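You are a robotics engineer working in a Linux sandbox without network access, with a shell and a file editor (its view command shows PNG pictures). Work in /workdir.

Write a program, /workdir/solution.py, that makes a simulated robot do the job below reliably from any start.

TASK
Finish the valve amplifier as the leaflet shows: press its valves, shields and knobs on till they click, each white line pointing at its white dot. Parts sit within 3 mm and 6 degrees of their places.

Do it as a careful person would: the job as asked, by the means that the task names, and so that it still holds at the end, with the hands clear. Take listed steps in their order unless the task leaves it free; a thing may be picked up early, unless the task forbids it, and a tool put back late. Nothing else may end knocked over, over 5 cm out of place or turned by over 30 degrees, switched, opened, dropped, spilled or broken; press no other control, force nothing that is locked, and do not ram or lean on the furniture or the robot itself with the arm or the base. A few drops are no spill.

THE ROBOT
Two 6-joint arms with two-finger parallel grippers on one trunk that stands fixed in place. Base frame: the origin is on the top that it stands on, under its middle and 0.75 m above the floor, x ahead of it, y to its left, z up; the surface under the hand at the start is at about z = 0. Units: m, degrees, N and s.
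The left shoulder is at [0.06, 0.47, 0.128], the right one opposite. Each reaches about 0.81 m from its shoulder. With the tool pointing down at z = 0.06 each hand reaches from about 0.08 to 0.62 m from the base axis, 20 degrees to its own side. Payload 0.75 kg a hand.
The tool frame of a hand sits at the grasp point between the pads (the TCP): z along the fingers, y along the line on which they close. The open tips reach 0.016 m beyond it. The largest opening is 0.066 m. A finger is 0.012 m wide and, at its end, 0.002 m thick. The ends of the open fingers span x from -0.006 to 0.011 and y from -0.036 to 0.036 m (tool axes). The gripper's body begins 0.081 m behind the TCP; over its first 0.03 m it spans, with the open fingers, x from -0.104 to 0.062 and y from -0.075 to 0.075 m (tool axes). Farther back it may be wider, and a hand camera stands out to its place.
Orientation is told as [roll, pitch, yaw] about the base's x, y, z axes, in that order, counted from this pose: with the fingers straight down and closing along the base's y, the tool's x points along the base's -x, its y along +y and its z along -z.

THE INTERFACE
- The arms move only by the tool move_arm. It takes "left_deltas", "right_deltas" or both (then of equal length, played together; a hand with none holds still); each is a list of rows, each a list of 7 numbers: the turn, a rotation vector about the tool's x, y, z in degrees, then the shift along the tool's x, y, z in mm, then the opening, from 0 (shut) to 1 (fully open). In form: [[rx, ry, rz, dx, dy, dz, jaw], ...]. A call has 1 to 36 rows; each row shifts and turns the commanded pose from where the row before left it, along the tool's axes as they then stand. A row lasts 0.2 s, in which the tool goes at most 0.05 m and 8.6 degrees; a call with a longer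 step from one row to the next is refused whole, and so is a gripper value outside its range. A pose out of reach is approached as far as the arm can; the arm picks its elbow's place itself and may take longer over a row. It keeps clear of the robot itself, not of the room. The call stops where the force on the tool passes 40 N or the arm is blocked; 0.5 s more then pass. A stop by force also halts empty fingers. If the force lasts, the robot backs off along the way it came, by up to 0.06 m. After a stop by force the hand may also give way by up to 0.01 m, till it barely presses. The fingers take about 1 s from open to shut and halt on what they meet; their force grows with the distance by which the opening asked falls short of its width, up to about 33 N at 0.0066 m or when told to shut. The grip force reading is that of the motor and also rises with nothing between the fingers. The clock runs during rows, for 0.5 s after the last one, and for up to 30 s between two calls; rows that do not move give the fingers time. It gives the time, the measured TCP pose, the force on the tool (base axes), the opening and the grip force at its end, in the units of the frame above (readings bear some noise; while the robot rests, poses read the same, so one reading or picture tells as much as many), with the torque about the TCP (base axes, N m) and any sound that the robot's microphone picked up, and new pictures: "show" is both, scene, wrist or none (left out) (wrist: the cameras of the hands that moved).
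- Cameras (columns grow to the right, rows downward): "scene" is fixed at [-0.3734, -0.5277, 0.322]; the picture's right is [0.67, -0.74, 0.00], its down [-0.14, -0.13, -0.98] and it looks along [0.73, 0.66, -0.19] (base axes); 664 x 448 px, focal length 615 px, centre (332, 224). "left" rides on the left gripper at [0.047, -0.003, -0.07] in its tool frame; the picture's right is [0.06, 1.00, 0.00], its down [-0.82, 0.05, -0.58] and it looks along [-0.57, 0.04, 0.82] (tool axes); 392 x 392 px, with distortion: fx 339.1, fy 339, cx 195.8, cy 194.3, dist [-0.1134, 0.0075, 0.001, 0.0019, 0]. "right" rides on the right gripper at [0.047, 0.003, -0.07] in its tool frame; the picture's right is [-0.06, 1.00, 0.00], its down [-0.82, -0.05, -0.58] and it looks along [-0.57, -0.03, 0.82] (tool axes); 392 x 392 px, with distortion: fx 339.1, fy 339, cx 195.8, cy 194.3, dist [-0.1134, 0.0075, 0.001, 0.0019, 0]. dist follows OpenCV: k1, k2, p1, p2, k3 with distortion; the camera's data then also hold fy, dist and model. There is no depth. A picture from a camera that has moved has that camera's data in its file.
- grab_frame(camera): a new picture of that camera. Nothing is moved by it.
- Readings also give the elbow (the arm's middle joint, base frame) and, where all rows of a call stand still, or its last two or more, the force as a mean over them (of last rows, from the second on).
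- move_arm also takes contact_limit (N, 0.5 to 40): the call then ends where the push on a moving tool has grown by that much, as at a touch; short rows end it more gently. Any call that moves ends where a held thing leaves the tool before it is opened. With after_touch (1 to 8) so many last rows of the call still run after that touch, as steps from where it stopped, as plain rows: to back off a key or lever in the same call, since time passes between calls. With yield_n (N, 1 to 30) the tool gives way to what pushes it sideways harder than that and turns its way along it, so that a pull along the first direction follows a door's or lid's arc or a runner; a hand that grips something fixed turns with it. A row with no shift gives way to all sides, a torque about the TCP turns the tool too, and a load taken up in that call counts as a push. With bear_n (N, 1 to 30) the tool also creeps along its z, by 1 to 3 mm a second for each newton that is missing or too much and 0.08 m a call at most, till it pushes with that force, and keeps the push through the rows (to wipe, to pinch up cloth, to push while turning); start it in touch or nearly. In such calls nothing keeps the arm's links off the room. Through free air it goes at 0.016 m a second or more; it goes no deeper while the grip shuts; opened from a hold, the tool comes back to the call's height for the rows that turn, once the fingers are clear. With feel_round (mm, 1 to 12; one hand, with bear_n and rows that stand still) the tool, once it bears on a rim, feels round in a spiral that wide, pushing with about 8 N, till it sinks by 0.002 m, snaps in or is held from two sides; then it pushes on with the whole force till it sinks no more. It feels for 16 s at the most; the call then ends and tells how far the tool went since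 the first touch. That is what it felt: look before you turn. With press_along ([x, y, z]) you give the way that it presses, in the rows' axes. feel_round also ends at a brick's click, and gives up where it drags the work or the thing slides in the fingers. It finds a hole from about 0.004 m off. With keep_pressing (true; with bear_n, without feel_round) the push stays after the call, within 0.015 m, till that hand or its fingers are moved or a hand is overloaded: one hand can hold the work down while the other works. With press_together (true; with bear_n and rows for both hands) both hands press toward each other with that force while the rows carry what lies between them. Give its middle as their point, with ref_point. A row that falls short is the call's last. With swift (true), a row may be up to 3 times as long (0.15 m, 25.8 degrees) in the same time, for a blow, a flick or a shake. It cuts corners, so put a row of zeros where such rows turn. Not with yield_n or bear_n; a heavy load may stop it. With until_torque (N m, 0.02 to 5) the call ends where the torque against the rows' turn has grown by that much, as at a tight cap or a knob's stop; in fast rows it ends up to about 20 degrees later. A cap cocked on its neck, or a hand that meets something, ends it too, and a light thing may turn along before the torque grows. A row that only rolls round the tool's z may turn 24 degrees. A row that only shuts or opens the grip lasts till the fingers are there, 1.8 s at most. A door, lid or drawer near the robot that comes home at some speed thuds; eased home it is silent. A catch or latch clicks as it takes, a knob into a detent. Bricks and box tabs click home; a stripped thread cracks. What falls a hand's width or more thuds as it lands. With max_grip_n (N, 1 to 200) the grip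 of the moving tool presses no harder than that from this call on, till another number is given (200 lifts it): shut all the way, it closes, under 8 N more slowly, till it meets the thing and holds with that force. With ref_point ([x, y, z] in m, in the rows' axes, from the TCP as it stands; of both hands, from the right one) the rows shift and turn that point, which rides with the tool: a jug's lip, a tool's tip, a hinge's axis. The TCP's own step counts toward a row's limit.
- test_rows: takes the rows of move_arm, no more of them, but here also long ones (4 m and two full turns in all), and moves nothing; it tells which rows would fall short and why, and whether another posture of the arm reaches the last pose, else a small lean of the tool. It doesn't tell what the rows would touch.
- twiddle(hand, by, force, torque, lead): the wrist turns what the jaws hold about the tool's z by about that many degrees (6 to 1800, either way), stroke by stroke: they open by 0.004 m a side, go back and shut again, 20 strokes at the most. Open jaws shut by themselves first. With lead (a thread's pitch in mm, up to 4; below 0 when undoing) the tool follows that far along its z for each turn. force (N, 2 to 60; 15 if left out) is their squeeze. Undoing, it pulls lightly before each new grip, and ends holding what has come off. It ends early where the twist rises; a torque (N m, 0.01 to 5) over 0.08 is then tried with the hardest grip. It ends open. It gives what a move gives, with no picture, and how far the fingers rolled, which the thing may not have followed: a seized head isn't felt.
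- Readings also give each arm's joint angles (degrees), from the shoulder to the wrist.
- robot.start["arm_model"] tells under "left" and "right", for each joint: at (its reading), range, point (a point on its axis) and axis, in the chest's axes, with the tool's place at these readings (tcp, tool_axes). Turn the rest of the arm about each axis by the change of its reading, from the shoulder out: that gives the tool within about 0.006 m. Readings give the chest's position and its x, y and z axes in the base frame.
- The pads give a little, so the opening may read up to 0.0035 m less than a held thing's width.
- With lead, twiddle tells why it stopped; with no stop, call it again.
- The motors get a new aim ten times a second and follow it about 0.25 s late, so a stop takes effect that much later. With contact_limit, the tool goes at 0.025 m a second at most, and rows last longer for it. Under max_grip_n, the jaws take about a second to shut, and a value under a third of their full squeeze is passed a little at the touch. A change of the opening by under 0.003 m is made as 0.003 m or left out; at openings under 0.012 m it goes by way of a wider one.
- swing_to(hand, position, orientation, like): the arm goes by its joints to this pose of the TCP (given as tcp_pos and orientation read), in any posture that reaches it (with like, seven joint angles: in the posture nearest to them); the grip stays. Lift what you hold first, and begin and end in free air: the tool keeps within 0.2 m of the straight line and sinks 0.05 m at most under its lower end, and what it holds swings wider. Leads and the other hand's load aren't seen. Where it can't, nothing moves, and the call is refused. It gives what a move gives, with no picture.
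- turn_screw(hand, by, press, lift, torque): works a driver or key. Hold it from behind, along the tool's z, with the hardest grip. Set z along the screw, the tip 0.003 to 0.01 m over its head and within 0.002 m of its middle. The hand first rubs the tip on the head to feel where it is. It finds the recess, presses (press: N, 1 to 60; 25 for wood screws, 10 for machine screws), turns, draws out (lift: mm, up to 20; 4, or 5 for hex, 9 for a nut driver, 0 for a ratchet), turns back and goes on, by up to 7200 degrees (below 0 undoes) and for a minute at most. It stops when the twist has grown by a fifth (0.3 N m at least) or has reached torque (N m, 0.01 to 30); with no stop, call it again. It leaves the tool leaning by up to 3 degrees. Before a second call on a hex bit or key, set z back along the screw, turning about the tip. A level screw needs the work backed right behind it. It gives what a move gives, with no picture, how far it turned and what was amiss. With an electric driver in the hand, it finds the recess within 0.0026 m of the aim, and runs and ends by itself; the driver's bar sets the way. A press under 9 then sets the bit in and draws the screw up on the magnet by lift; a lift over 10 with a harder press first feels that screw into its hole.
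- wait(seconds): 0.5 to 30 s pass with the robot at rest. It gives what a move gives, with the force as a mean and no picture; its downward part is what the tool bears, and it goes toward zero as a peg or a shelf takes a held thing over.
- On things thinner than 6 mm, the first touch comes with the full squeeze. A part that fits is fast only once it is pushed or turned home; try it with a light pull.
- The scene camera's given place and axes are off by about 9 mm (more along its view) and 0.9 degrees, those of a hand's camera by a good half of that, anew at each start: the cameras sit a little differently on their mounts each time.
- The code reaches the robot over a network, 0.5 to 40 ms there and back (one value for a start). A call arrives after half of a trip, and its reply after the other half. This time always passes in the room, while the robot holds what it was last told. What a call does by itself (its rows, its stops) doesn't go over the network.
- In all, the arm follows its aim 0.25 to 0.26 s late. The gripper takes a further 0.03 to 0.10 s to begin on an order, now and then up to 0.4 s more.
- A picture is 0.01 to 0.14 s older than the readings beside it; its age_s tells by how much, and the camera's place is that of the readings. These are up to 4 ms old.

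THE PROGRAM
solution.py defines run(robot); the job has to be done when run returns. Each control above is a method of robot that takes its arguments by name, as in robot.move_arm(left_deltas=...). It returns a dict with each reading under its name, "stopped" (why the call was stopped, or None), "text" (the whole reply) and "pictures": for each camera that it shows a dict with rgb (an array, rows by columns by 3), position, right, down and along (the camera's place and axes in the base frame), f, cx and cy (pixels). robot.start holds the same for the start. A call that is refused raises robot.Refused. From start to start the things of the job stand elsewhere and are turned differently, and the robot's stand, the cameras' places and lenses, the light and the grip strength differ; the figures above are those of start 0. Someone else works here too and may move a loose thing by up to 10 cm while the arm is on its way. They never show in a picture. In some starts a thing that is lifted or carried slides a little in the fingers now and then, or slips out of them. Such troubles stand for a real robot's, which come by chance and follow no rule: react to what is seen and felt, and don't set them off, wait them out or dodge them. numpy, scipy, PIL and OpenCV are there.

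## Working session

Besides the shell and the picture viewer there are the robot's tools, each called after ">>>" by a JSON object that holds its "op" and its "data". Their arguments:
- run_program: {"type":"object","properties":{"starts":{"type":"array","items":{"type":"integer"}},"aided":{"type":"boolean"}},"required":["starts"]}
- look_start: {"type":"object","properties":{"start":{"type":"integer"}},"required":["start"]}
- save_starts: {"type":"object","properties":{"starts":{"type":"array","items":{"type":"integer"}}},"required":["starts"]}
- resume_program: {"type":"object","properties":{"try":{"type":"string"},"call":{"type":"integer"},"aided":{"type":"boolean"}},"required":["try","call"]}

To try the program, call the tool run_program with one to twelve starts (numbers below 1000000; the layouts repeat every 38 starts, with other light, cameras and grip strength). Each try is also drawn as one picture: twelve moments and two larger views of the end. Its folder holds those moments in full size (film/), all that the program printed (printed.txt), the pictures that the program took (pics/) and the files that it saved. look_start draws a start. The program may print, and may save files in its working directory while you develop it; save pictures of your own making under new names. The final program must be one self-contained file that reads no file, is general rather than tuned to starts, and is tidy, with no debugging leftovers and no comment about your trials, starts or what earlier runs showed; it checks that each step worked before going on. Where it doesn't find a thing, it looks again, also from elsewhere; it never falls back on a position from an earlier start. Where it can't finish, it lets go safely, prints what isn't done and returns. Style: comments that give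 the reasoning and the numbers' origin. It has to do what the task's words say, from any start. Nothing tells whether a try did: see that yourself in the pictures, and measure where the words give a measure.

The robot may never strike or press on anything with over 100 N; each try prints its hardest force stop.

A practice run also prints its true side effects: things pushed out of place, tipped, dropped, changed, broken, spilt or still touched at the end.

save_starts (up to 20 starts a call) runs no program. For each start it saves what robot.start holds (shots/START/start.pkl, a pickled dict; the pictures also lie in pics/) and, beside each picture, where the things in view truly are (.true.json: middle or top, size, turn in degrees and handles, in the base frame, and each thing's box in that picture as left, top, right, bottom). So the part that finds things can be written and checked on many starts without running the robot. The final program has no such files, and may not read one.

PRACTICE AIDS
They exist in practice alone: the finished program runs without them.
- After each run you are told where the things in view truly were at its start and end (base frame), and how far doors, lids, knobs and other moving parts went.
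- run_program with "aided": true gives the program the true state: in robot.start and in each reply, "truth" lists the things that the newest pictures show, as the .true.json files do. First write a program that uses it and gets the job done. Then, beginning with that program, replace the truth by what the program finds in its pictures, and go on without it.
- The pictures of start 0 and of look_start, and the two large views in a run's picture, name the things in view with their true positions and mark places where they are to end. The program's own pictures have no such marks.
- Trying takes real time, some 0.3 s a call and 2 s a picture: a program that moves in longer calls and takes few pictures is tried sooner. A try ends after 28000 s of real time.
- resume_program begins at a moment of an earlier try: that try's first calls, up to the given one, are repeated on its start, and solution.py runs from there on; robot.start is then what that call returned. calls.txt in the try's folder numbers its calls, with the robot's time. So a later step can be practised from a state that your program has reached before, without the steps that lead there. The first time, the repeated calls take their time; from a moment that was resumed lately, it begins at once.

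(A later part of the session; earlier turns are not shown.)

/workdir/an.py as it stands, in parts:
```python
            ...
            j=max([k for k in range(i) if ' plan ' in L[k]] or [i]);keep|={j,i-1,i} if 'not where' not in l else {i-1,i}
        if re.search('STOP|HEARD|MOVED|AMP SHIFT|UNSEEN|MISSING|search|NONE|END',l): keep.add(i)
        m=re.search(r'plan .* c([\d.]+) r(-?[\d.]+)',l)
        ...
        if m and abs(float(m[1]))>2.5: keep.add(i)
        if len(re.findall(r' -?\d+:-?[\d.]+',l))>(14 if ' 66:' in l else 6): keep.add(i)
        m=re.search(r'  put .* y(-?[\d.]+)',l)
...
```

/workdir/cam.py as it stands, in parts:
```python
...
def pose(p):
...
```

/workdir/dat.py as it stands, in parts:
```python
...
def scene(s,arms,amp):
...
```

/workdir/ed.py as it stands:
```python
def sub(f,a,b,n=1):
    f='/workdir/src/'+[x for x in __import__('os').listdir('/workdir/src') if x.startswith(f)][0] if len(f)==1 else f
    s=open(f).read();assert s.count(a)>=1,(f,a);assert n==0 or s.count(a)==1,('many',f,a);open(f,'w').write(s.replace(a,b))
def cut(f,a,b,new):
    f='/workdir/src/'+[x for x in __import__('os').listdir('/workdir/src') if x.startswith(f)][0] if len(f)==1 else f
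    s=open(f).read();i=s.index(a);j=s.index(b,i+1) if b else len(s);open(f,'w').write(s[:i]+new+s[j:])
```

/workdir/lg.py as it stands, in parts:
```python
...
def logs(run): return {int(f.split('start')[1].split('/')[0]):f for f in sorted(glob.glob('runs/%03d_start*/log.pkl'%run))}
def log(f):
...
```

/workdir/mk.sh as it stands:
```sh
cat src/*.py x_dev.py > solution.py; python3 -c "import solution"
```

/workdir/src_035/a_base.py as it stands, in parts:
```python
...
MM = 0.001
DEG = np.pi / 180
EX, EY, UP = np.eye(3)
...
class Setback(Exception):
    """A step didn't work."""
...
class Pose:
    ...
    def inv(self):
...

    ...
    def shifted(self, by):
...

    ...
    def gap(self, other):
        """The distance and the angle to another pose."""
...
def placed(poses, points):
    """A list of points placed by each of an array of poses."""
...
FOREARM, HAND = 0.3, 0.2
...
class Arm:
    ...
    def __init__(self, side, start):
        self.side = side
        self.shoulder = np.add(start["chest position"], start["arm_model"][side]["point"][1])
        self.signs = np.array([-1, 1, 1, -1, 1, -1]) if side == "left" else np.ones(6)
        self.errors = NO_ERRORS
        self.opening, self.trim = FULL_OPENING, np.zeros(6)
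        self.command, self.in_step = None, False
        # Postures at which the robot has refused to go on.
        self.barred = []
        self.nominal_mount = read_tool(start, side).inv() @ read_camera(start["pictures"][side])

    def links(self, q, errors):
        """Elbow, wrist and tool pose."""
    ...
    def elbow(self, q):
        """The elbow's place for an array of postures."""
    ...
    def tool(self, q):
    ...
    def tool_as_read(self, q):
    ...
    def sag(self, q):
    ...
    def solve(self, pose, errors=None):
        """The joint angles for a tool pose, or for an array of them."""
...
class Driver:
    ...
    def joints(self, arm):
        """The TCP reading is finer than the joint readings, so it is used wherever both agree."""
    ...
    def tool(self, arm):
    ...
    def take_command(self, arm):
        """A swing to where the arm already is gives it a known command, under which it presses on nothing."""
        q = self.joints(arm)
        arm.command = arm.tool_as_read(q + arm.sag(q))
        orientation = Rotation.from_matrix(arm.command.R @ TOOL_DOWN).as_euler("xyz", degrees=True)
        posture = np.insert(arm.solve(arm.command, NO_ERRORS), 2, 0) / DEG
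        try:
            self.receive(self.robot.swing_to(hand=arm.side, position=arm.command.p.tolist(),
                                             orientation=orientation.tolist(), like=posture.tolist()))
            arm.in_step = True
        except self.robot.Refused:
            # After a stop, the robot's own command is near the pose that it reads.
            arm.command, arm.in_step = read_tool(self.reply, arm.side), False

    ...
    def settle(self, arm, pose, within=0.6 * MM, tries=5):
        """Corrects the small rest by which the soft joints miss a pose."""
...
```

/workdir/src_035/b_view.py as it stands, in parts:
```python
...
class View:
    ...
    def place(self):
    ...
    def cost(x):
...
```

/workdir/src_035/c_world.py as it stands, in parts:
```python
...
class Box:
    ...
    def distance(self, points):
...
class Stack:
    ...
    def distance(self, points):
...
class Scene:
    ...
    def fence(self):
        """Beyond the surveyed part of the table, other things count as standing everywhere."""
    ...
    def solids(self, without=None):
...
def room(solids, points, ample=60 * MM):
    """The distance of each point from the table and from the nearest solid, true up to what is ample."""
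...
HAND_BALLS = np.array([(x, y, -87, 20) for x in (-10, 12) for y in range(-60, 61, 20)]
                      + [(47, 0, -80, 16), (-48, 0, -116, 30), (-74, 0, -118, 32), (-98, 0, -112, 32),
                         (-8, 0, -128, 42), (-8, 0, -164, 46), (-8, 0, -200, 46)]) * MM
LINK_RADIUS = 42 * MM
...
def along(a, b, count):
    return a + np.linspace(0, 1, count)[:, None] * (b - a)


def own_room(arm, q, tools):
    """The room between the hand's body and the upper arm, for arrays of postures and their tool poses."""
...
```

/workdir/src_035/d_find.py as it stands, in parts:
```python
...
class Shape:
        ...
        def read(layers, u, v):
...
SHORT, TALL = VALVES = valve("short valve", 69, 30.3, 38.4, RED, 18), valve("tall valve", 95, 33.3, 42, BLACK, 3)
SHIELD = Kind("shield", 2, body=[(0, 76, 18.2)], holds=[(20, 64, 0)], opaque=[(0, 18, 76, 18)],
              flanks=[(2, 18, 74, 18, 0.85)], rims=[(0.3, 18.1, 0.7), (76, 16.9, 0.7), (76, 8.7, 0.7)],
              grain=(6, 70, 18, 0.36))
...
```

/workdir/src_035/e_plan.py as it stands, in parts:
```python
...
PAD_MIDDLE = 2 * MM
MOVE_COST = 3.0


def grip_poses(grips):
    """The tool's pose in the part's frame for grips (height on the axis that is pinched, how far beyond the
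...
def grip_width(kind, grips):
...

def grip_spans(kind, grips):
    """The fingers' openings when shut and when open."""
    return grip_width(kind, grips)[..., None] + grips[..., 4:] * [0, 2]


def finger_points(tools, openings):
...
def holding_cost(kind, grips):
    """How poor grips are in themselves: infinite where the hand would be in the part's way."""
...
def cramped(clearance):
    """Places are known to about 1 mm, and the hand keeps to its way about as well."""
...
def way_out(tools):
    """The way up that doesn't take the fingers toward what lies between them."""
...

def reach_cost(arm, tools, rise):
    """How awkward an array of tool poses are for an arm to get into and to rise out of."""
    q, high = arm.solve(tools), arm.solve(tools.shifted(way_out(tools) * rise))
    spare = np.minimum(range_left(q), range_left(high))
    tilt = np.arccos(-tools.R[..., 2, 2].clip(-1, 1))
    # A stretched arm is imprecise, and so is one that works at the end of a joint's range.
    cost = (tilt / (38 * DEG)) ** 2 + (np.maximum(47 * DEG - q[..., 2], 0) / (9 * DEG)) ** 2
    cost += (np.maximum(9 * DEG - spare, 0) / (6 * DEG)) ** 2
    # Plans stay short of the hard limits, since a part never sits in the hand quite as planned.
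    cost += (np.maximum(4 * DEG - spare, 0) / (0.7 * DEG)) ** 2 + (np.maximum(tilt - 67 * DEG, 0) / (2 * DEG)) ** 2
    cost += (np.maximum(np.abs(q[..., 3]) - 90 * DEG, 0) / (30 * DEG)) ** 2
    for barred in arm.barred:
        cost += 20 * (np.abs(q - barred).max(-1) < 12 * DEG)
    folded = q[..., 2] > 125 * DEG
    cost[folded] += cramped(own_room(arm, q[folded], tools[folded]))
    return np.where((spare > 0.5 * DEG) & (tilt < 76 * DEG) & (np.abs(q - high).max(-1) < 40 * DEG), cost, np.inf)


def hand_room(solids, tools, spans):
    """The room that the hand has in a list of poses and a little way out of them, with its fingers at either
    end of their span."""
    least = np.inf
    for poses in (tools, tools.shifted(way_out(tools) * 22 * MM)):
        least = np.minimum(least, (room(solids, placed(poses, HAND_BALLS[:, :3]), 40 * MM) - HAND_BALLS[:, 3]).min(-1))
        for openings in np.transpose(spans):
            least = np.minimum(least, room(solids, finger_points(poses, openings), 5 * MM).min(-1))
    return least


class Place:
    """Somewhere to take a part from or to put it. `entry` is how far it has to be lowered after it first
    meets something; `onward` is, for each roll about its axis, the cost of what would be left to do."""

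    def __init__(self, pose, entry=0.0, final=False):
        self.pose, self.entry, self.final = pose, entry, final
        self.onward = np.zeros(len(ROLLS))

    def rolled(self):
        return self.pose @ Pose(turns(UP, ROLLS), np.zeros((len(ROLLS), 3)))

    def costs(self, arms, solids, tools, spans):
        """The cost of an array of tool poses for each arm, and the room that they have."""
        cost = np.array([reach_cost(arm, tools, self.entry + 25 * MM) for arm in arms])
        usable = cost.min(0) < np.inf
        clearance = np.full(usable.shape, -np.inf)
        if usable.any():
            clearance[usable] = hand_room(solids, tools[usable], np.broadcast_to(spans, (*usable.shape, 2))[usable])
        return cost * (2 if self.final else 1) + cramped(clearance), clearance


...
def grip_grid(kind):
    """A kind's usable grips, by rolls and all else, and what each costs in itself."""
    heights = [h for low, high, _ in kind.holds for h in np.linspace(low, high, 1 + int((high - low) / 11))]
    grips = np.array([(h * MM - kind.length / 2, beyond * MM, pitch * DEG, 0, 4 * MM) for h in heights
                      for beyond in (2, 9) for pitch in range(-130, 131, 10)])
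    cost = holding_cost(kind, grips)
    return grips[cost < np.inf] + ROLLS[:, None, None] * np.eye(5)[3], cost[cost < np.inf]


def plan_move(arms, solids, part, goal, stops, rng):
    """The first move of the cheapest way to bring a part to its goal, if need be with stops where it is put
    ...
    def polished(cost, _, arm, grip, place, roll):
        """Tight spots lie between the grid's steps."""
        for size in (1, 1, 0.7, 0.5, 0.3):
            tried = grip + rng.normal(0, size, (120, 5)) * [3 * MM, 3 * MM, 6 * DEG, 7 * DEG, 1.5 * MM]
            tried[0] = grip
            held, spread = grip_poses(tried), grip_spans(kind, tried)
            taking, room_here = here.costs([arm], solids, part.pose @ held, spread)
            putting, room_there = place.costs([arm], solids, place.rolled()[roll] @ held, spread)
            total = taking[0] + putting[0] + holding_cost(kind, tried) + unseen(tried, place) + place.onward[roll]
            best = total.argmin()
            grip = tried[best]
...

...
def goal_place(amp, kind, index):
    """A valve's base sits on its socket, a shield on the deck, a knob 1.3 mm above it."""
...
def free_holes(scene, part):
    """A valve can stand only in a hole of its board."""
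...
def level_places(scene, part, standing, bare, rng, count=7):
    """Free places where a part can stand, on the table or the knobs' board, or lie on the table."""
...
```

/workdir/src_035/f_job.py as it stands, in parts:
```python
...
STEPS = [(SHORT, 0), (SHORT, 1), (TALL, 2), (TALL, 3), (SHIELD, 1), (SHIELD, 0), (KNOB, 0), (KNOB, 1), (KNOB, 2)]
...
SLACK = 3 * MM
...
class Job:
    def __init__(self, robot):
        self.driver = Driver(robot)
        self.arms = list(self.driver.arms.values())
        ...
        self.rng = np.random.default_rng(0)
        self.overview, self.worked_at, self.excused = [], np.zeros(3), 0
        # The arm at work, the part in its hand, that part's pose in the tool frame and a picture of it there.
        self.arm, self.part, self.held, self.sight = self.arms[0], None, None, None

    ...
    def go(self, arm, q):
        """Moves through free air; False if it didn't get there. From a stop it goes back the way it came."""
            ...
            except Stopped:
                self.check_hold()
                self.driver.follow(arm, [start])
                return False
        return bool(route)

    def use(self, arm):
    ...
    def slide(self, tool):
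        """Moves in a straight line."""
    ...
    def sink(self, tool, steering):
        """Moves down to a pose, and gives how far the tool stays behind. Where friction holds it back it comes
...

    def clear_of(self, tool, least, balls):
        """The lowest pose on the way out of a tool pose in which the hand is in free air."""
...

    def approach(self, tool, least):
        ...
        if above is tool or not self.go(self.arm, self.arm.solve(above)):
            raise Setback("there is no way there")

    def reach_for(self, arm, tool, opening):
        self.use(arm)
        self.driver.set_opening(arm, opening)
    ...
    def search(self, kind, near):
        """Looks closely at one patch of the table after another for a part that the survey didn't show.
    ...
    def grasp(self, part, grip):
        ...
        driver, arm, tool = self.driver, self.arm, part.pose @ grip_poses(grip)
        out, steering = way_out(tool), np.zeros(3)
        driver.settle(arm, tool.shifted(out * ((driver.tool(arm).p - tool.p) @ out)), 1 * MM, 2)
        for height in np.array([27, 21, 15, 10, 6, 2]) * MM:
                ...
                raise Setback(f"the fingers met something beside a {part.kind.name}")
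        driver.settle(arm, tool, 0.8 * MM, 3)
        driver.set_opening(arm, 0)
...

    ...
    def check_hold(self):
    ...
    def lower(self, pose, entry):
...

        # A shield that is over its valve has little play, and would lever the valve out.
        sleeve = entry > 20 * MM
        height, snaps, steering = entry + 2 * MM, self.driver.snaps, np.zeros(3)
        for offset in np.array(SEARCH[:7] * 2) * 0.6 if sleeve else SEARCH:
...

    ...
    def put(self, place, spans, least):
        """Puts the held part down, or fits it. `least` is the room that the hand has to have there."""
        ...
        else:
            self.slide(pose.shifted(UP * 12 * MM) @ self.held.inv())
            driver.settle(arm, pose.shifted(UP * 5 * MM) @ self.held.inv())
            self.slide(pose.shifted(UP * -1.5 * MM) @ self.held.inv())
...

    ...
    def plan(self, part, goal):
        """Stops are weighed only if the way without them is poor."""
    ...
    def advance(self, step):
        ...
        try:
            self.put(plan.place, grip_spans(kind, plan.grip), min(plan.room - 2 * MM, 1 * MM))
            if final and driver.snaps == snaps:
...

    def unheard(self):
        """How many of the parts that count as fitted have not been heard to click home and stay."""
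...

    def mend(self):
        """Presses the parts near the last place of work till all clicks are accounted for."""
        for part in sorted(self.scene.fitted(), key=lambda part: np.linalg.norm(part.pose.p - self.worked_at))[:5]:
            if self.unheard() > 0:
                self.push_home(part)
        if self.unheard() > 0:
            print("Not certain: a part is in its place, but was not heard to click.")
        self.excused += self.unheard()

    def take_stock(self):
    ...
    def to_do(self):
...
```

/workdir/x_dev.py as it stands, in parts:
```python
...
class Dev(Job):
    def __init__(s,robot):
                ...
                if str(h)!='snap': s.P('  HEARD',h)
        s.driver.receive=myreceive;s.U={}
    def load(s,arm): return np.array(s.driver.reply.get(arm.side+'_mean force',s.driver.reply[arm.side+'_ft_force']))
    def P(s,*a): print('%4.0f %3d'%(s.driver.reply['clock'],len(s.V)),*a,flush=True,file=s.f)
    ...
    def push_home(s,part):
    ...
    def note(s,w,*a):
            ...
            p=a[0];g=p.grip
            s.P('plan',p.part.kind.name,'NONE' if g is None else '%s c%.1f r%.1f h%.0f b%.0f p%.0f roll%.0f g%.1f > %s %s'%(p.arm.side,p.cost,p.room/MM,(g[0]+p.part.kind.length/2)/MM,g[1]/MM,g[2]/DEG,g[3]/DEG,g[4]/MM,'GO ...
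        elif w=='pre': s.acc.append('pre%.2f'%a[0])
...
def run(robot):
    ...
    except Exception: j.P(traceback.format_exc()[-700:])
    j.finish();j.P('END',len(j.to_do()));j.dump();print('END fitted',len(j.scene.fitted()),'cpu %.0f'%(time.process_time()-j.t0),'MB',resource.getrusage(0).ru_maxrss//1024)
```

```bash
cd /workdir && export OMP_NUM_THREADS=1 OPENBLAS_NUM_THREADS=1 && sed -n 118,160p runs/035_start2/log.txt | cut -c1-220; cat > t44.py <<'E'
exec(open('lg.py').read())
import sys
np.set_printoptions(precision=1,suppress=True,linewidth=200)
f=logs(int(sys.argv[1]))[int(sys.argv[2])];arms,sc,V=log(f);D=pickle.load(open(f,'rb'));t0,t1=map(float,sys.argv[3:5])
vi=max(i for i,d in enumerate(D['V']) if d['t']<=t1);sc.parts=V[vi].parts
for m in D['M']:
    if t0<=m['t1']<=t1:
        a=arms[m['side']];q=m['path'][-1];e,w,g=a.links(q,a.errors);T=a.tool(m['q1'])
        fa=along(e,w,13);S=sc.solids()
        d=np.array([s.distance(fa) for s in S]);i,k=np.unravel_index(d.argmin(),d.shape)
        B=HAND_BALLS;d2=np.array([s.distance(g@B[:,:3])-B[:,3] for s in S]);i2,k2=np.unravel_index(d2.argmin(),d2.shape)
        print('%.0f'%m['t1'],m['who'],m['who2'],'goal',g.p/MM,'miss',(T.p-g.p)/MM,'dq',(m['q1']-q)/DEG,'F',m['F'],'fore',i,k,'%.0f'%(d.min()/MM),'hand',i2,k2,'%.0f'%(d2.min()/MM))
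print(q/DEG,e,w,[(i,type(s).__name__,(s.pose.p/MM).round()) for i,s in enumerate(S)])
E
python3 t44.py 35 2 2670 2720
```

```text
2393 309 amp [0.17 0.11]
2405 312 knob miss 0.6 0.7/1.11 0.6/1.12 -0.2/0.78 e0.0,-0.0,0.0 t0/0 y-1.0
2437 316 examine knob [150. -47.   9.] n 4 q0.27 f63 l0.72 e-0.6,1.8,-0.5 t0/0 y3.0 
2437 316 plan knob left c16.3 r0.7 h10 b11 p-21 roll205 g3.8 > GOAL [314.  82.  61.] cpu 316
2465 320 examine knob [ 198. -163.   11.] n 4 q0.33 f142  e-1.4,1.6,-0.5 t88/88 
2465 320 plan knob right c66.6 r-2.7 h11 b13 p116 roll325 g5.3 > LIE [156. 140.  12.] cpu 322
2507 322    pre0.28 [closed w20.5 e-1.1,1.9,-0.5 t0/0 y3.0]
2534 325    [L-2.8 c1.05 e-0.0,-0.5,0.7 t0/0 y3.1] 8:7.6 2:3.9 [L0.2 c1.06 e-0.2,0.1,-0.1 t1/1 y-0.0] F14:6 <snap> F18:17 d[-0.1 -0.3 -3.3] [pressed w20.1 e-0.3,-0.3,0.5 t1/1 y-0.6]
2534 326   put e0.0,-0.0,0.0 t0/0 y-1.0 CLICKED
2540 327 amp [0.13 0.07]
2549 330 knob miss 0.7 1.2/1.09 0.2/1.05 0.7/1.07 e0.0,-0.0,0.0 t0/0 y-1.0
2572 334 examine knob [ 198. -163.   10.] n 4 q0.35 f129  e-1.5,1.5,-0.7 t88/88 
2572 334 plan knob right c41.2 r3.8 h11 b10 p90 roll328 g6.1 > LIE [ 425. -215.   12.] cpu 331
2603 336    pre0.22 [closed w20.1 e-1.5,1.8,-0.7 t88/88]
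2623 338    [hover e-1.6,-0.4,-0.6 t90/90] [down w20.1 e-1.4,-0.7,-0.0 t90/90]
2623 339   put e-2.2,-0.6,0.7 t90/88 
2632 340 amp [0.06 0.15]
2653 344 examine knob [ 426. -215.   10.] n 4 q0.38 f190  e-1.4,-0.1,-0.6 t88/88 
2653 344 plan knob right c17.4 r3.2 h11 b12 p-55 roll211 g5.0 > UP [168. 231.   9.] cpu 339
2694 346    pre0.44 [closed w20.1 e-2.4,0.6,-0.6 t88/88]
2722 348    [hover e0.7,2.4,2.2 t0/1] [down w20.1 e0.8,1.8,1.9 t3/2 y166.2]
2723 349   put e-20.1,-0.0,-2.0 t0/88 
2730 350 amp [0.05 0.04]
2760 354 examine knob [190. 232.  12.] n 4 q0.25 f167  e1.6,1.7,1.5 t88/88 
2760 354 plan knob left c34.0 r4.0 h12 b12 p90 roll89 g4.5 > LIE [395. 159.  12.] cpu 347
2793 356    pre0.32 [closed w20.8 e1.5,2.2,1.7 t88/88]
2819 358    [hover e0.4,0.5,1.4 t90/89] [down w20.8 e0.4,0.2,1.0 t90/89]
2819 359   put e2.4,0.7,0.7 t90/88 
2824 360 amp [0.45 0.11]
2843 364 examine knob [393. 159.  12.] n 4 q0.31 f152  e0.2,0.2,0.6 t90/88 
2843 364 plan knob left c48.0 r3.5 h9 b13 p94 roll74 g4.1 > LIE [294. 168.  12.] cpu 355
2873 366    pre0.28 [closed w20.8 e0.4,0.1,0.5 t90/88]
2907 368    [hover e0.5,1.0,1.1 t90/88] [down w20.8 e1.1,0.4,1.1 t90/88]
2908 369   put e2.1,2.6,0.7 t90/88 
2913 370 amp [0.25 0.03]
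2937 374 examine knob [292. 165.  12.] n 4 q0.20 f103  e0.6,0.2,0.5 t87/88 
2937 374 plan knob left c48.2 r-2.3 h9 b13 p42 roll59 g2.1 > UP [164. 329.   9.] cpu 362
2963 375    pre0.39
2963 375 SETBACK the fingers met something beside a knob
2972 376 amp [0.08 0.  ]
2983 379 knob miss 0.2 0.7/1.12 -0.0/1.13 -0.5/0.87 e0.0,-0.0,0.0 t0/0 y-1.0
2995 382 knob miss 0.7 0.7/1.15 0.8/1.09 0.8/1.13 e0.0,-0.0,0.0 t0/0 y-1.0
3015 386 examine knob [291. 165.  11.] n 4 q0.19 f100  e0.0,0.1,0.2 t91/88 
2673 go approach goal [ 447.8 -200.3  142.1] miss [ 0.  -1.8  3.8] dq [-0.1 -0.6  0.3 -0.8 -0.1  0.8] F [ 0.8  0.3 -0.5] fore 2 5 236 hand 10 17 120
2675 go approach goal [ 415.3 -218.2   49.7] miss [ 0.6 -0.9  0.4] dq [-0.2 -0.1  0.1  0.2 -0.2 -0.4] F [ 1.   1.1 -2.2] fore 7 12 210 hand 10 17 51
2677 settle grasp goal [ 415.3 -218.2   50.3] miss [-0.1 -1.6 -0.5] dq [-0.2 -0.1  0.1  0.4 -0.  -0.6] F [ 0.8  1.3 -1.4] fore 7 12 210 hand 10 17 52
2679 settle grasp goal [ 415.3 -218.2   50.3] miss [ 0.9 -0.3  1.1] dq [-0.  -0.1  0.1 -0.8 -0.1  0.9] F [ 3.1  3.4 -1.1] fore 7 12 210 hand 10 17 52
2680 slide sink goal [ 415.3 -217.9   46.7] miss [-1.1  0.9  2.1] dq [ 0.2 -0.4  0.   0.5  0.1 -0.4] F [ 1.5  2.1 -1. ] fore 10 12 207 hand 10 17 48
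2681 slide sink goal [ 416.  -218.1   39.2] miss [ 0.5 -0.4  3.2] dq [-0.  -0.5  0.1 -0.5  0.   0.7] F [ 0.9  1.4 -0.4] fore 10 12 199 hand 10 17 41
2683 slide sink goal [ 415.2 -216.8   32.1] miss [-0.9 -1.6  0.9] dq [-0.  -0.3  0.3  0.   0.2  0.3] F [ 1.9 -0.2 -0.4] fore 10 12 192 hand 10 17 33
2684 slide sink goal [ 415.9 -215.3   28.3] miss [-1.6 -1.2  1.5] dq [ 0.2 -0.5  0.5 -0.7  0.2  0.6] F [-0.5  0.  -1.5] fore 10 12 188 hand 10 17 30
2685 slide sink goal [ 416.5 -214.9   24.3] miss [-1.6 -0.5  2.5] dq [ 0.2 -0.6  0.4 -0.4  0.2  0.4] F [-2.8 -2.9  0.7] fore 10 12 184 hand 10 17 26
2687 slide sink goal [ 416.8 -215.1   19.6] miss [-0.1 -0.3  2.7] dq [-0.  -0.5  0.2  0.1 -0.1 -0.1] F [ 0.7  0.9 -0.2] fore 10 12 180 hand 10 17 21
2688 settle grasp goal [ 415.2 -215.6   19.8] miss [-0.4 -2.2  0.5] dq [-0.1 -0.2  0.2  0.   0.3  0.1] F [ 2.   1.7 -1. ] fore 10 12 180 hand 10 17 21
2689 settle grasp goal [ 415.2 -215.6   19.8] miss [-0.9 -0.   1.4] dq [ 0.3 -0.2  0.1 -0.6  0.4  0.6] F [-0.2  0.3 -0.9] fore 10 12 180 hand 10 17 21
2691 settle grasp goal [ 415.2 -215.6   19.8] miss [-1.4  1.   0.7] dq [ 0.1 -0.2  0.1  0.4 -0.1 -0.3] F [ 1.2  0.4 -1.8] fore 10 12 180 hand 10 17 21
2694 slide withdraw goal [ 415.2 -217.4   46.2] miss [-1.5  0.1  0.1] dq [ 0.1 -0.2  0.3  0.1 -0.3 -0. ] F [-1.4 -0.7 -2.7] fore 10 12 206 hand 10 17 47
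2697 go approach goal [ 434.9 -184.3  166.3] miss [-1.1  0.9  2.8] dq [ 0.4 -0.3  0.  -1.1  0.3  1.2] F [ 0.3  1.1 -1.6] fore 2 5 233 hand 7 17 126
2703 go approach goal [175.4 226.6 269.6] miss [-2.6 -1.5  7.8] dq [ 0.2 -0.8  0.2 -0.3 -0.1  0.2] F [-2.8 -6.1 -1.9] fore 0 7 121 hand 0 6 92
2705 go approach goal [173.4 221.5  84. ] miss [ 0.7 -0.8  6. ] dq [-0.1 -1.   0.9  0.2 -0.3 -0.2] F [ -6.5 -14.   -1. ] fore 22 10 59 hand 5 14 33
2708 slide put goal [173.4 221.5  32. ] miss [ 2.1  2.7 17.9] dq [ 0.  -1.5 -0.2 -0.5 -0.3  0.7] F [ -5.5 -14.2   2.6] fore 22 10 14 hand 22 20 5
2710 settle put goal [173.4 221.5  25. ] miss [ 2.9  4.8 27.5] dq [-0.1 -2.  -0.4  0.3 -0.3 -0.2] F [-2.5 -5.9  4.8] fore 22 10 9 hand 22 20 3
2711 settle put goal [173.4 221.5  25. ] miss [ 2.2  4.  26.2] dq [-0.  -1.9 -0.6 -0.5  0.1  0.7] F [ -5.  -12.6   5. ] fore 22 10 9 hand 22 20 3
2712 settle put goal [173.4 221.5  25. ] miss [ 1.9  4.1 26.4] dq [-0.  -1.9 -0.6 -0.2  0.1  0.1] F [0.4 1.1 5.9] fore 22 10 9 hand 22 20 3
2714 settle put goal [173.4 221.5  25. ] miss [ 2.6  4.5 26.6] dq [-0.  -2.  -0.4 -0.1 -0.3 -0.3] F [ 4.5 11.8  6.6] fore 22 10 9 hand 22 20 3
2715 settle put goal [173.4 221.5  25. ] miss [ 1.2  3.8 26.4] dq [-0.  -2.  -0.5 -0.1  0.2  0.1] F [-0.6 -0.1  6.9] fore 22 10 9 hand 22 20 3
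2717 slide put goal [173.4 221.5  18.5] miss [ 2.6  5.1 34. ] dq [-0.  -2.7 -0.2 -0.2 -0.2  0.2] F [-3.8 -8.3  8.8] fore 22 10 5 hand 22 20 3
[ 70.8  63.3  41.4  55.5  49.6 -75.5] [ 0.2 -0.2  0.2] [0.3 0.1 0.1] [(0, 'Stack', array([0., 0., 0.])), (1, 'Stack', array([ 60., 470.,   0.])), (2, 'Stack', array([  60., -470.,    0.])), (3, 'Box', array([314.,  22.,  25.])), (4, 'Box', array([420.,  23.,  26.])), (5, 'Box', array([209.,  22.,  26.])), (6, 'Box', array([366., -40.,  51.])), (7, 'Box', array([262., -41.,  51.])), (8, 'Box', array([295., 268.,   4.])), (9, 'Box', array([295., 268.,  11.])), (10, 'Box', array([ 296., -161.,    4.])), (11, 'Box', array([620.,  34.,  95.])), (12, 'Stack', array([389.,  24.,   0.])), (13, 'Stack', array([339.,  24.,   0.])), (14, 'Stack', array([288.,  24.,   0.])), (15, 'Stack', array([239.,  24.,   0.])), (16, 'Stack', array([376.,  82.,   0.])), (17, 'Stack', array([314.,  82.,   0.])), (18, 'Stack', array([252.,  82.,   0.])), (19, 'Stack', array([389.,  24.,  86.])), (20, 'Stack', array([339.,  24.,  86.])), (21, 'Stack', array([288.,  24.,  99.])), (22, 'Stack', array([239.,  24.,  99.])), (23, 'Stack', array([389.,  24.,  88.])), (24, 'Stack', array([339.,  24.,  88.])), (25, 'Stack', array([314.,  82.,  61.])), (26, 'Stack', array([376.,  82.,  61.])), (27, 'Stack', array([ 426., -215.,   10.]))]
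```

```bash
cd /workdir && export OMP_NUM_THREADS=1 OPENBLAS_NUM_THREADS=1 && cat > p1.py <<'E'
import sys; sys.path.insert(0,'/workdir')
from ed import *
# forearm in the plan
sub('e','''def reach_cost(arm, tools, rise):
    """How awkward an array of tool poses are for an arm to get into and to rise out of."""''',
'''def reach_cost(arm, solids, tools, rise):
    """How awkward an array of tool poses are for an arm to get into and to rise out of."""''')
cut('e','''    folded = q[..., 2] > 125 * DEG''','''

def hand_room''','''    cost[(spare < 0.5 * DEG) | (tilt > 76 * DEG) | (np.abs(q - high).max(-1) > 40 * DEG)] = np.inf
    usable = cost < np.inf
    if usable.any():
        q, tools = q[usable], tools[usable]
        forearm = along(tools.p - HAND * tools.R[:, :, 2], arm.elbow(q), 8)
        clearance = np.minimum(room(solids, forearm).min(0) - LINK_RADIUS, own_room(arm, q, tools))
        cost[usable] += np.where(clearance > -5 * MM, cramped(clearance), np.inf)
    return cost
''')
sub('c','''    return a + np.linspace(0, 1, count)[:, None] * (b - a)''','''    return np.linspace(a, b, count)''')
sub('e','reach_cost(arm, tools, self.entry + 25 * MM)','reach_cost(arm, solids, tools, self.entry + 25 * MM)')
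cut('e','''def hand_room''','''

class Place''','''def hand_room(solids, tools, spans):
    """The room that the hand has in a list of poses, with its fingers at either end of their span, and on
    its way out of them, till it is above the amplifier's deck."""
    least = room(solids, finger_points(tools, spans[:, 0]), 5 * MM).min(-1)
    for rise in np.array([0, 20, 40, 60]) * MM:
        poses = tools.shifted(way_out(tools) * rise)
        least = np.minimum(least, room(solids, finger_points(poses, spans[:, 1]), 5 * MM).min(-1))
        if rise < 30 * MM:
            least = np.minimum(least, (room(solids, placed(poses, HAND_BALLS[:, :3]), 40 * MM) - HAND_BALLS[:, 3]).min(-1))
    return least
''')
# letting go
sub('e','''def grip_spans(kind, grips):
    """The fingers' openings when shut and when open."""
    return grip_width(kind, grips)[..., None] + grips[..., 4:] * [0, 2]''','''def grip_spans(kind, grips, least=0.0):
    """The fingers' openings when shut and when open, with at least a given gap."""
    return grip_width(kind, grips)[..., None] + np.maximum(grips[..., 4:], least) * [0, 2]''')
sub('e','''MOVE_COST = 3.0
''','''MOVE_COST = 3.0
# The pads spring back by up to 1.8 mm each, so it takes more of a gap than that to let go.
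RELEASE_GAP = 2.5 * MM
''')
sub('e','''            held, spread = grip_poses(tried), grip_spans(kind, tried)
            taking, room_here = here.costs([arm], solids, part.pose @ held, spread)
            putting, room_there = place.costs([arm], solids, place.rolled()[roll] @ held, spread)''','''            held = grip_poses(tried)
            taking, room_here = here.costs([arm], solids, part.pose @ held, grip_spans(kind, tried))
            putting, room_there = place.costs([arm], solids, place.rolled()[roll] @ held, grip_spans(kind, tried, RELEASE_GAP))''')
sub('f','self.put(plan.place, grip_spans(kind, plan.grip), min(','self.put(plan.place, grip_spans(kind, plan.grip, RELEASE_GAP), min(')
cut('e','''    heights = [h for low''','''    cost = holding_cost(kind, grips)''','''    heights = [h for low, high, _ in kind.holds for h in np.linspace(low, high, 2 + int((high - low) / 14))]
    # A knob is so low that only the very tips can take it.
    grips = np.array([(h * MM - kind.length / 2, beyond * MM, pitch * DEG, 0, 4 * MM) for h in heights
                      for beyond in ((9, 12) if kind is KNOB else (2, 9)) for pitch in range(-130, 131, 10)])
''')
E
python3 p1.py && cat dat.py | head -30 && cat > t45.py <<'E'
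# replays the planner on logged scenes: t45.py run start:view ...
exec(open('lg.py').read())
import sys,time,re
np.set_printoptions(precision=1,suppress=True,linewidth=200)
run=int(sys.argv[1])
for a in sys.argv[2:]:
    s,pat=a.split(':');f=logs(run)[int(s)];arms,sc,V=log(f);arms=list(arms.values())
    for arm in arms: arm.barred=[]
    L=open(f.replace('pkl','txt')).read().split('\n');done=0
    for i,l in enumerate(L):
        if 'CLICKED' in l or re.search('push .*snap',l): done+=1
        if ' plan ' in l and re.search(pat,l):
            n=int(l.split()[1]);sc.parts=V[n-1].parts;e=L[i-1] if 'examine' in L[i-1] else L[i-2]
            p=np.array(re.search(r'\[(.*?)\]',e)[1].split(),float)*MM;part=min(sc.parts,key=lambda q:np.linalg.norm(q.pose.p-p))
            sc.parts=V[n].parts if n<len(V) and len(V[n].parts)==len(sc.parts) else sc.parts;part=min(sc.parts,key=lambda q:np.linalg.norm(q.pose.p-p))
            part.lined=True;sc.fence();step=STEPS[min(done,8)]
            if step[0] is not part.kind: continue
            goal=goal_place(sc.amp,*step);rng=np.random.default_rng(0);t=time.time();stops=[]
            for level in range(3):
                if level==1: stops=level_places(sc,part,True,lambda p:True,rng) if part.kind not in VALVES else free_holes(sc,part)
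                elif level==2: stops+=level_places(sc,part,False,lambda p:True,rng)
                p=plan_move(arms,sc.solids(part),part,goal,stops,rng)
                if p.cost<5.5+level*4: break
            g=p.grip
            print(s,' '.join(l.split()[1:]).split('cpu')[0],'\n      NOW','NONE' if g is None else '%s c%.1f r%.1f h%.0f b%.0f p%.0f roll%.0f g%.1f > %s %s'%(p.arm.side,p.cost,p.room/MM,(g[0]+p.part.kind.length/2)/MM,g[1]/MM,g[2]/DEG,g[3]/DEG,g[4]/MM,'GOAL' if p.place.final else 'UP' if p.place.pose.R[2,2]>.9 else 'LIE',(p.place.pose.p/MM).round()),'%.1fs'%(time.time()-t),flush=True)
E
sh mk.sh; python3 t45.py 35 2:knob 5:knob 7:knob 28:knob
```

```text
exec(open('side.py').read())
FILES={int(f.split('start')[1].split('/')[0]):f for f in sorted(glob.glob('runs/02[23]_start*/data.pkl'))}
def data(s):
    D=pickle.load(open(FILES[s],'rb'));arms=aload(D['arms']);amp=Pose(*D['amp']);V=[]
    if '022_' in FILES[s] or '023_' in FILES[s]:
        for a in arms.values(): a.errors=a.errors+np.eye(17)[8]*0.0007
    for v in D['V']:
        w=vload(arms,v);w.tag=v['tag'];V.append(w)
    t=[t for t in D['truth'] if t['name']=='valve amplifier'][0]
    G=amp@flat_pose(*t['centre'][:2],t['yaw']*DEG).inv()
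    for t in D['truth']+D['P']: t['c']=G@np.array(t['centre']) if 'centre' in t else None
    return arms,amp,V,D['P'],D['truth']
def crop(v,p,half=0.06,n=240):
    z=unit(p-v.camera.p);R=axes_from(z,v.camera.R[:,0]);g=p+square(n,2*half/n)@R.T
    return np.clip(cv2.remap(v.rgb,v.project(g).astype(np.float32),None,cv2.INTER_CUBIC),0,255).astype(np.uint8)
SH={'short valve':SHORT,'tall valve':TALL,'valve shield':SHIELD,'pointer knob':KNOB}
def overlay(v,sh,p,a,half,n=240):
    im=crop(v,p,half,n);R=axes_from(unit(p-v.camera.p),v.camera.R[:,0]);eye=unit(v.camera.p-p);F=sh.frames(a[None],eye[None])[0]
    k=int(round(np.arcsin(np.clip(F[:,2]@eye,-1,1))/(5*DEG)))+18;L=sh.lines@F.T+p;Q=(L-v.camera.p)@R;uv=Q[...,:2]/Q[...,2:]*np.linalg.norm(p-v.camera.p)/(2*half/n)+(n-1)/2
    for w,l in zip(sh.weights[k],uv):
        if w: cv2.circle(im,tuple((l.mean(0)*16).astype(int)),14,(0,255,0),-1,cv2.LINE_AA,4)
    return im
def mosaic(E,grid):
    A=np.array([np.where(e.shows(grid)[...,None],np.exp(sample(e.picture,e.pixels(grid)))-LOGC,np.nan) for e in E if e.shows(grid[::8,::8]).any()])
    import warnings;warnings.simplefilter('ignore');return np.clip(np.nan_to_num(np.nanmedian(A,0)),0,255).astype(np.uint8)
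def scene(s,arms,amp):
    sc=Scene(arms.values());sc.amp=amp;F={**pickle.load(open('flat0.pkl','rb')),**pickle.load(open('flat1.pkl','rb'))}
    sc.valve_board,sc.knob_board,sc.leaflet=(Pose(*F[s,n]) for n in('valve board','knob board','amplifier leaflet'));sc.clutter=[];return sc
def evcrop(e,p,half=0.06,n=200):
    R=axes_from(unit(p-e.camera.p),e.camera.R[:,0]);g=p+square(n,2*half/n)@R.T;m=sample(e.edges,e.pixels(g))
2 274 plan knob right c37.9 r3.7 h12 b11 p34 roll280 g8.0 > UP [151. -47. 9.]  
      NOW right c15.0 r1.5 h11 b12 p-28 roll119 g7.6 > UP [204. 173.   9.] 12.3s
2 284 plan knob left c15.7 r1.6 h9 b11 p-20 roll206 g8.2 > GOAL [376. 82. 61.]  
      NOW right c23.9 r4.0 h12 b11 p-38 roll99 g6.2 > UP [ 415. -228.    9.] 11.0s
2 288 plan knob left c12.6 r3.6 h12 b11 p-39 roll311 g4.9 > UP [431. 226. 9.]  
      NOW left c7.2 r3.9 h12 b12 p-38 roll311 g6.1 > UP [167. 305.   9.] 6.2s
2 298 plan knob left c15.4 r1.3 h10 b10 p-20 roll207 g4.8 > GOAL [376. 82. 61.]  
      NOW right c11.6 r4.3 h12 b11 p36 roll279 g5.1 > UP [ 270. -159.   17.] 9.7s
2 302 plan knob left c0.2 r4.8 h12 b9 p3 roll22 g5.6 > GOAL [376. 82. 61.]  
      NOW left c0.1 r4.7 h12 b8 p1 roll31 g6.7 > GOAL [376.  82.  61.] 1.5s
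2 316 plan knob left c16.3 r0.7 h10 b11 p-21 roll205 g3.8 > GOAL [314. 82. 61.]  
      NOW right c12.5 r4.0 h12 b12 p-37 roll99 g6.6 > UP [ 298. -205.   17.] 11.9s
2 320 plan knob right c66.6 r-2.7 h11 b13 p116 roll325 g5.3 > LIE [156. 140. 12.]  
      NOW right c20.4 r4.0 h9 b10 p90 roll327 g5.4 > LIE [ 181. -259.   12.] 8.4s
2 334 plan knob right c41.2 r3.8 h11 b10 p90 roll328 g6.1 > LIE [ 425. -215. 12.]  
      NOW right c14.2 r3.7 h11 b9 p89 roll329 g5.7 > LIE [ 406. -301.   12.] 7.8s
2 344 plan knob right c17.4 r3.2 h11 b12 p-55 roll211 g5.0 > UP [168. 231. 9.]  
      NOW right c9.8 r4.0 h12 b12 p-50 roll215 g5.5 > UP [ 436. -132.    9.] 7.7s
2 354 plan knob left c34.0 r4.0 h12 b12 p90 roll89 g4.5 > LIE [395. 159. 12.]  
      NOW left c8.2 r3.0 h12 b11 p42 roll107 g7.5 > UP [141. 258.   9.] 4.1s
2 364 plan knob left c48.0 r3.5 h9 b13 p94 roll74 g4.1 > LIE [294. 168. 12.]  
      NOW left c22.0 r4.3 h10 b9 p89 roll90 g4.7 > LIE [405. 183.  12.] 9.3s
2 374 plan knob left c48.2 r-2.3 h9 b13 p42 roll59 g2.1 > UP [164. 329. 9.]  
      NOW left c22.3 r4.2 h11 b9 p-88 roll272 g4.9 > LIE [405. 183.  12.] 8.9s
2 386 plan knob left c51.5 r0.2 h12 b13 p-71 roll259 g1.2 > LIE [ 146. -166. 12.]  
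      NOW left c22.1 r4.3 h11 b9 p-91 roll269 g5.0 > LIE [405. 183.  12.] 8.9s
2 396 plan knob right c44.3 r-0.2 h12 b13 p-63 roll119 g0.5 > UP [ 290. -168. 17.]  
      NOW right c15.4 r3.8 h10 b11 p108 roll270 g6.3 > LIE [ 252. -276.   12.] 8.1s
5 244 plan knob right c23.9 r3.7 h12 b9 p33 roll-1 g5.3 > UP [152. -20. 9.]  
      NOW right c9.8 r4.5 h12 b11 p-27 roll159 g5.7 > UP [ 264. -196.   17.] 9.7s
5 254 plan knob left c5.6 r3.5 h12 b9 p38 roll-3 g9.3 > GOAL [254. 108. 61.]  
      NOW left c3.4 r4.2 h12 b11 p-29 roll162 g4.2 > GOAL [254. 108.  61.] 1.3s
5 268 plan knob right c36.5 r3.3 h8 b10 p109 roll270 g4.4 > LIE [ 337. -272. 12.]  
      NOW right c15.6 r2.9 h8 b9 p104 roll271 g6.2 > LIE [ 446. -215.   12.] 10.9s
5 278 plan knob right c14.9 r4.1 h12 b11 p-46 roll84 g8.2 > UP [ 290. -207. 17.]  
      NOW right c9.4 r4.3 h12 b11 p-48 roll85 g7.3 > UP [ 436. -110.    9.] 5.0s
5 288 plan knob right c1.0 r4.2 h12 b10 p5 roll224 g4.7 > GOAL [253. 46. 61.]  
      NOW right c1.0 r4.7 h12 b10 p5 roll228 g5.8 > GOAL [253.  46.  61.] 2.2s
5 302 plan knob right c32.5 r4.1 h9 b9 p-88 roll121 g5.3 > LIE [ 444. -126. 12.]  
      NOW right c12.6 r3.8 h12 b9 p89 roll301 g4.7 > LIE [ 181. -283.   12.] 8.4s
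5 312 plan knob right c13.5 r3.9 h11 b12 p36 roll90 g4.9 > UP [ 360. -200. 17.]  
      NOW right c8.0 r3.9 h11 b12 p34 roll90 g5.0 > UP [ 436. -110.    9.] 4.7s
5 322 plan knob right c0.3 r5.0 h12 b10 p6 roll224 g7.5 > GOAL [252. -16. 61.]  
      NOW right c0.3 r5.0 h12 b10 p6 roll220 g5.1 > GOAL [252. -16.  61.] 1.4s
7 250 plan knob right c0.5 r4.6 h12 b9 p10 roll102 g5.3 > GOAL [209. -51. 61.]  
      NOW right c0.5 r4.9 h12 b10 p11 roll107 g5.0 > GOAL [209. -51.  61.] 1.8s
7 264 plan knob right c0.1 r5.0 h12 b9 p-0 roll49 g8.3 > GOAL [271. -56. 61.]  
      NOW right c0.1 r4.5 h12 b8 p0 roll55 g6.0 > GOAL [271. -56.  61.] 1.7s
7 282 plan knob right c31.8 r4.3 h10 b9 p91 roll270 g6.2 > LIE [ 438. -221. 12.]  
      NOW right c12.0 r4.1 h9 b9 p90 roll270 g4.1 > LIE [ 173. -281.   12.] 8.7s
7 292 plan knob right c12.5 r4.1 h12 b11 p33 roll274 g6.3 > UP [ 365. -311. 9.]  
      NOW right c7.1 r4.1 h12 b11 p34 roll275 g6.5 > UP [ 264. -237.   17.] 4.3s
7 302 plan knob right c0.1 r4.8 h12 b8 p-0 roll220 g9.8 > GOAL [333. -60. 61.]  
      NOW right c0.1 r4.6 h12 b8 p0 roll235 g6.0 > GOAL [333. -60.  61.] 1.6s
28 189 plan knob left c2.9 r4.1 h12 b10 p-16 roll211 g6.7 > GOAL [247. 111. 61.]  
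      NOW left c2.9 r5.0 h12 b10 p-16 roll213 g6.1 > GOAL [247. 111.  61.] 2.1s
28 203 plan knob right c0.8 r4.5 h11 b10 p6 roll227 g5.5 > GOAL [247. 49. 61.]  
      NOW right c0.7 r4.5 h12 b10 p5 roll226 g5.8 > GOAL [247.  49.  61.] 1.5s
28 217 plan knob right c42.4 r2.5 h8 b10 p105 roll267 g5.7 > LIE [ 195. -190. 12.]  
      NOW right c25.1 r2.7 h8 b12 p108 roll277 g4.3 > LIE [ 428. -236.   12.] 9.0s
28 229 plan knob left c92.4 r-3.1 h8 b11 p87 roll259 g2.4 > LIE [301. 379. 12.]  
      NOW right c24.8 r2.7 h8 b12 p109 roll263 g4.4 > LIE [ 428. -236.   12.] 9.3s
28 239 plan knob left c14.3 r3.9 h12 b12 p42 roll270 g6.7 > UP [427. 338. 9.]  
      NOW left c8.5 r3.5 h11 b12 p42 roll269 g4.4 > UP [141. 285.   9.] 3.9s
28 249 plan knob left c0.4 r4.8 h12 b10 p6 roll236 g5.1 > GOAL [247. -13. 61.]  
      NOW left c0.5 r5.3 h12 b10 p7 roll232 g6.0 > GOAL [247. -13.  61.] 1.4s
```

```bash
cd /workdir && export OMP_NUM_THREADS=1 OPENBLAS_NUM_THREADS=1 && cat > p2.py <<'E'
import sys; sys.path.insert(0,'/workdir')
from ed import *
sub('a','''        q = self.joints(arm)
        arm.command = arm.tool_as_read(q + arm.sag(q))
''','''        q = self.joints(arm)
        arm.command, arm.trim = arm.tool_as_read(q + arm.sag(q)), np.zeros(6)
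''')
sub('f','''            raise Setback("there is no way there")
''','''            raise Setback("there is no way there")
        # Over many rows, the robot's command drifts some millimetres from the one that is tracked.
        self.driver.take_command(self.arm)
''')
sub('f','''    def clear_of(self''','''    def descend(self, tool, last):
        """Comes down to a height above a tool pose, in steps so short that a touch on the way stays light."""
        arm, out, steering = self.arm, way_out(tool), np.zeros(3)
        height = (self.driver.tool(arm).p - tool.p) @ out
        self.driver.settle(arm, tool.shifted(out * height), 1 * MM, 2)
        while height > last:
            height = max(height - (7 if height > 20 * MM else 4.5) * MM, last)
            if self.sink(tool.shifted(out * height), steering) > SLACK:
                arm.barred.append(arm.solve(tool))
                raise Setback("the hand met something on its way down")

    def clear_of(self''')
cut('f','''        out, steering = way_out(tool), np.zeros(3)
        driver.settle(arm, tool.shifted(out * ((driver''','''        driver.settle(arm, tool, 0.8''','''        self.descend(tool, 2 * MM)
''')
sub('f','''            self.slide(pose.shifted(UP * 12 * MM) @ self.held.inv())
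''','''            self.descend(pose @ self.held.inv(), 9 * MM)
''')
sub('f','''                self.check_hold()
                # A rim stops''','''                self.check_hold()
                # A part that tips over a rim hardly resists, but it pushes the hand aside.
                if np.linalg.norm((self.driver.tool(self.arm) @ self.held @ foot - pose @ foot)[:2]) > 7 * MM:
                    raise Setback(f"a {self.part.kind.name} has tipped in the fingers")
                # A rim stops''')
sub('f','''        sleeve = entry > 20 * MM
''','''        sleeve, foot = entry > 20 * MM, -UP * self.part.kind.length / 2
''')
cut('f','''    def mend(self):''','''        if self.unheard() > 0:
            print(''','''    def mend(self):
        """Presses the parts near the last place of work till all clicks are accounted for."""
        fitted = sorted(self.scene.fitted(), key=lambda part: np.linalg.norm(part.pose.p - self.worked_at))
        covered = [(SHORT, part.fitted[1]) for part in fitted if part.kind is SHIELD]
        for part in [part for part in fitted if part.fitted not in covered][:5]:
            if self.unheard() > 0 and part not in self.mended:
                self.mended.append(part)
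                self.push_home(part)
''')
sub('f','''        self.excused += self.unheard()
''','''        self.excused, self.mended = self.excused + self.unheard(), []
''')
sub('f','''        self.overview, self.worked_at, self.excused = [], np.zeros(3), 0
''','''        self.overview, self.worked_at, self.mended, self.excused = [], np.zeros(3), [], 0
''')
sub('a','''        # Postures at which the robot has refused to go on.''','''        # Postures that the arm has failed to get into.''')
sub('/workdir/an.py',"(14 if ' 66:' in l else 6)","(15 if re.search(' 6[3-6]:',l) else 6)")
sub('/workdir/x_dev.py',"""        s.driver.receive=myreceive;s.U={}""","""        s.driver.receive=myreceive;s.U={};tc=s.driver.take_command;s.tc=[]
        def mytc(arm):
            a=s.driver.tool(arm);t=s.driver.reply['clock'];tc(arm);d=a.gap(s.driver.tool(arm))[0]/MM;s.tc.append((d,s.driver.reply['clock']-t,arm.in_step))
            if d>3 or not arm.in_step: s.P('  RESYNC %.1f'%d,arm.in_step)
        s.driver.take_command=mytc""")
sub('/workdir/x_dev.py',"j.P('END',len(j.to_do()))","j.P('END',len(j.to_do()),'sync',np.mean(j.tc,0),np.max(j.tc,0))")
sub('/workdir/an.py',"NONE|END","NONE|END|RESYNC")
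E
python3 p2.py && sh mk.sh
```

```text
(no output)
```

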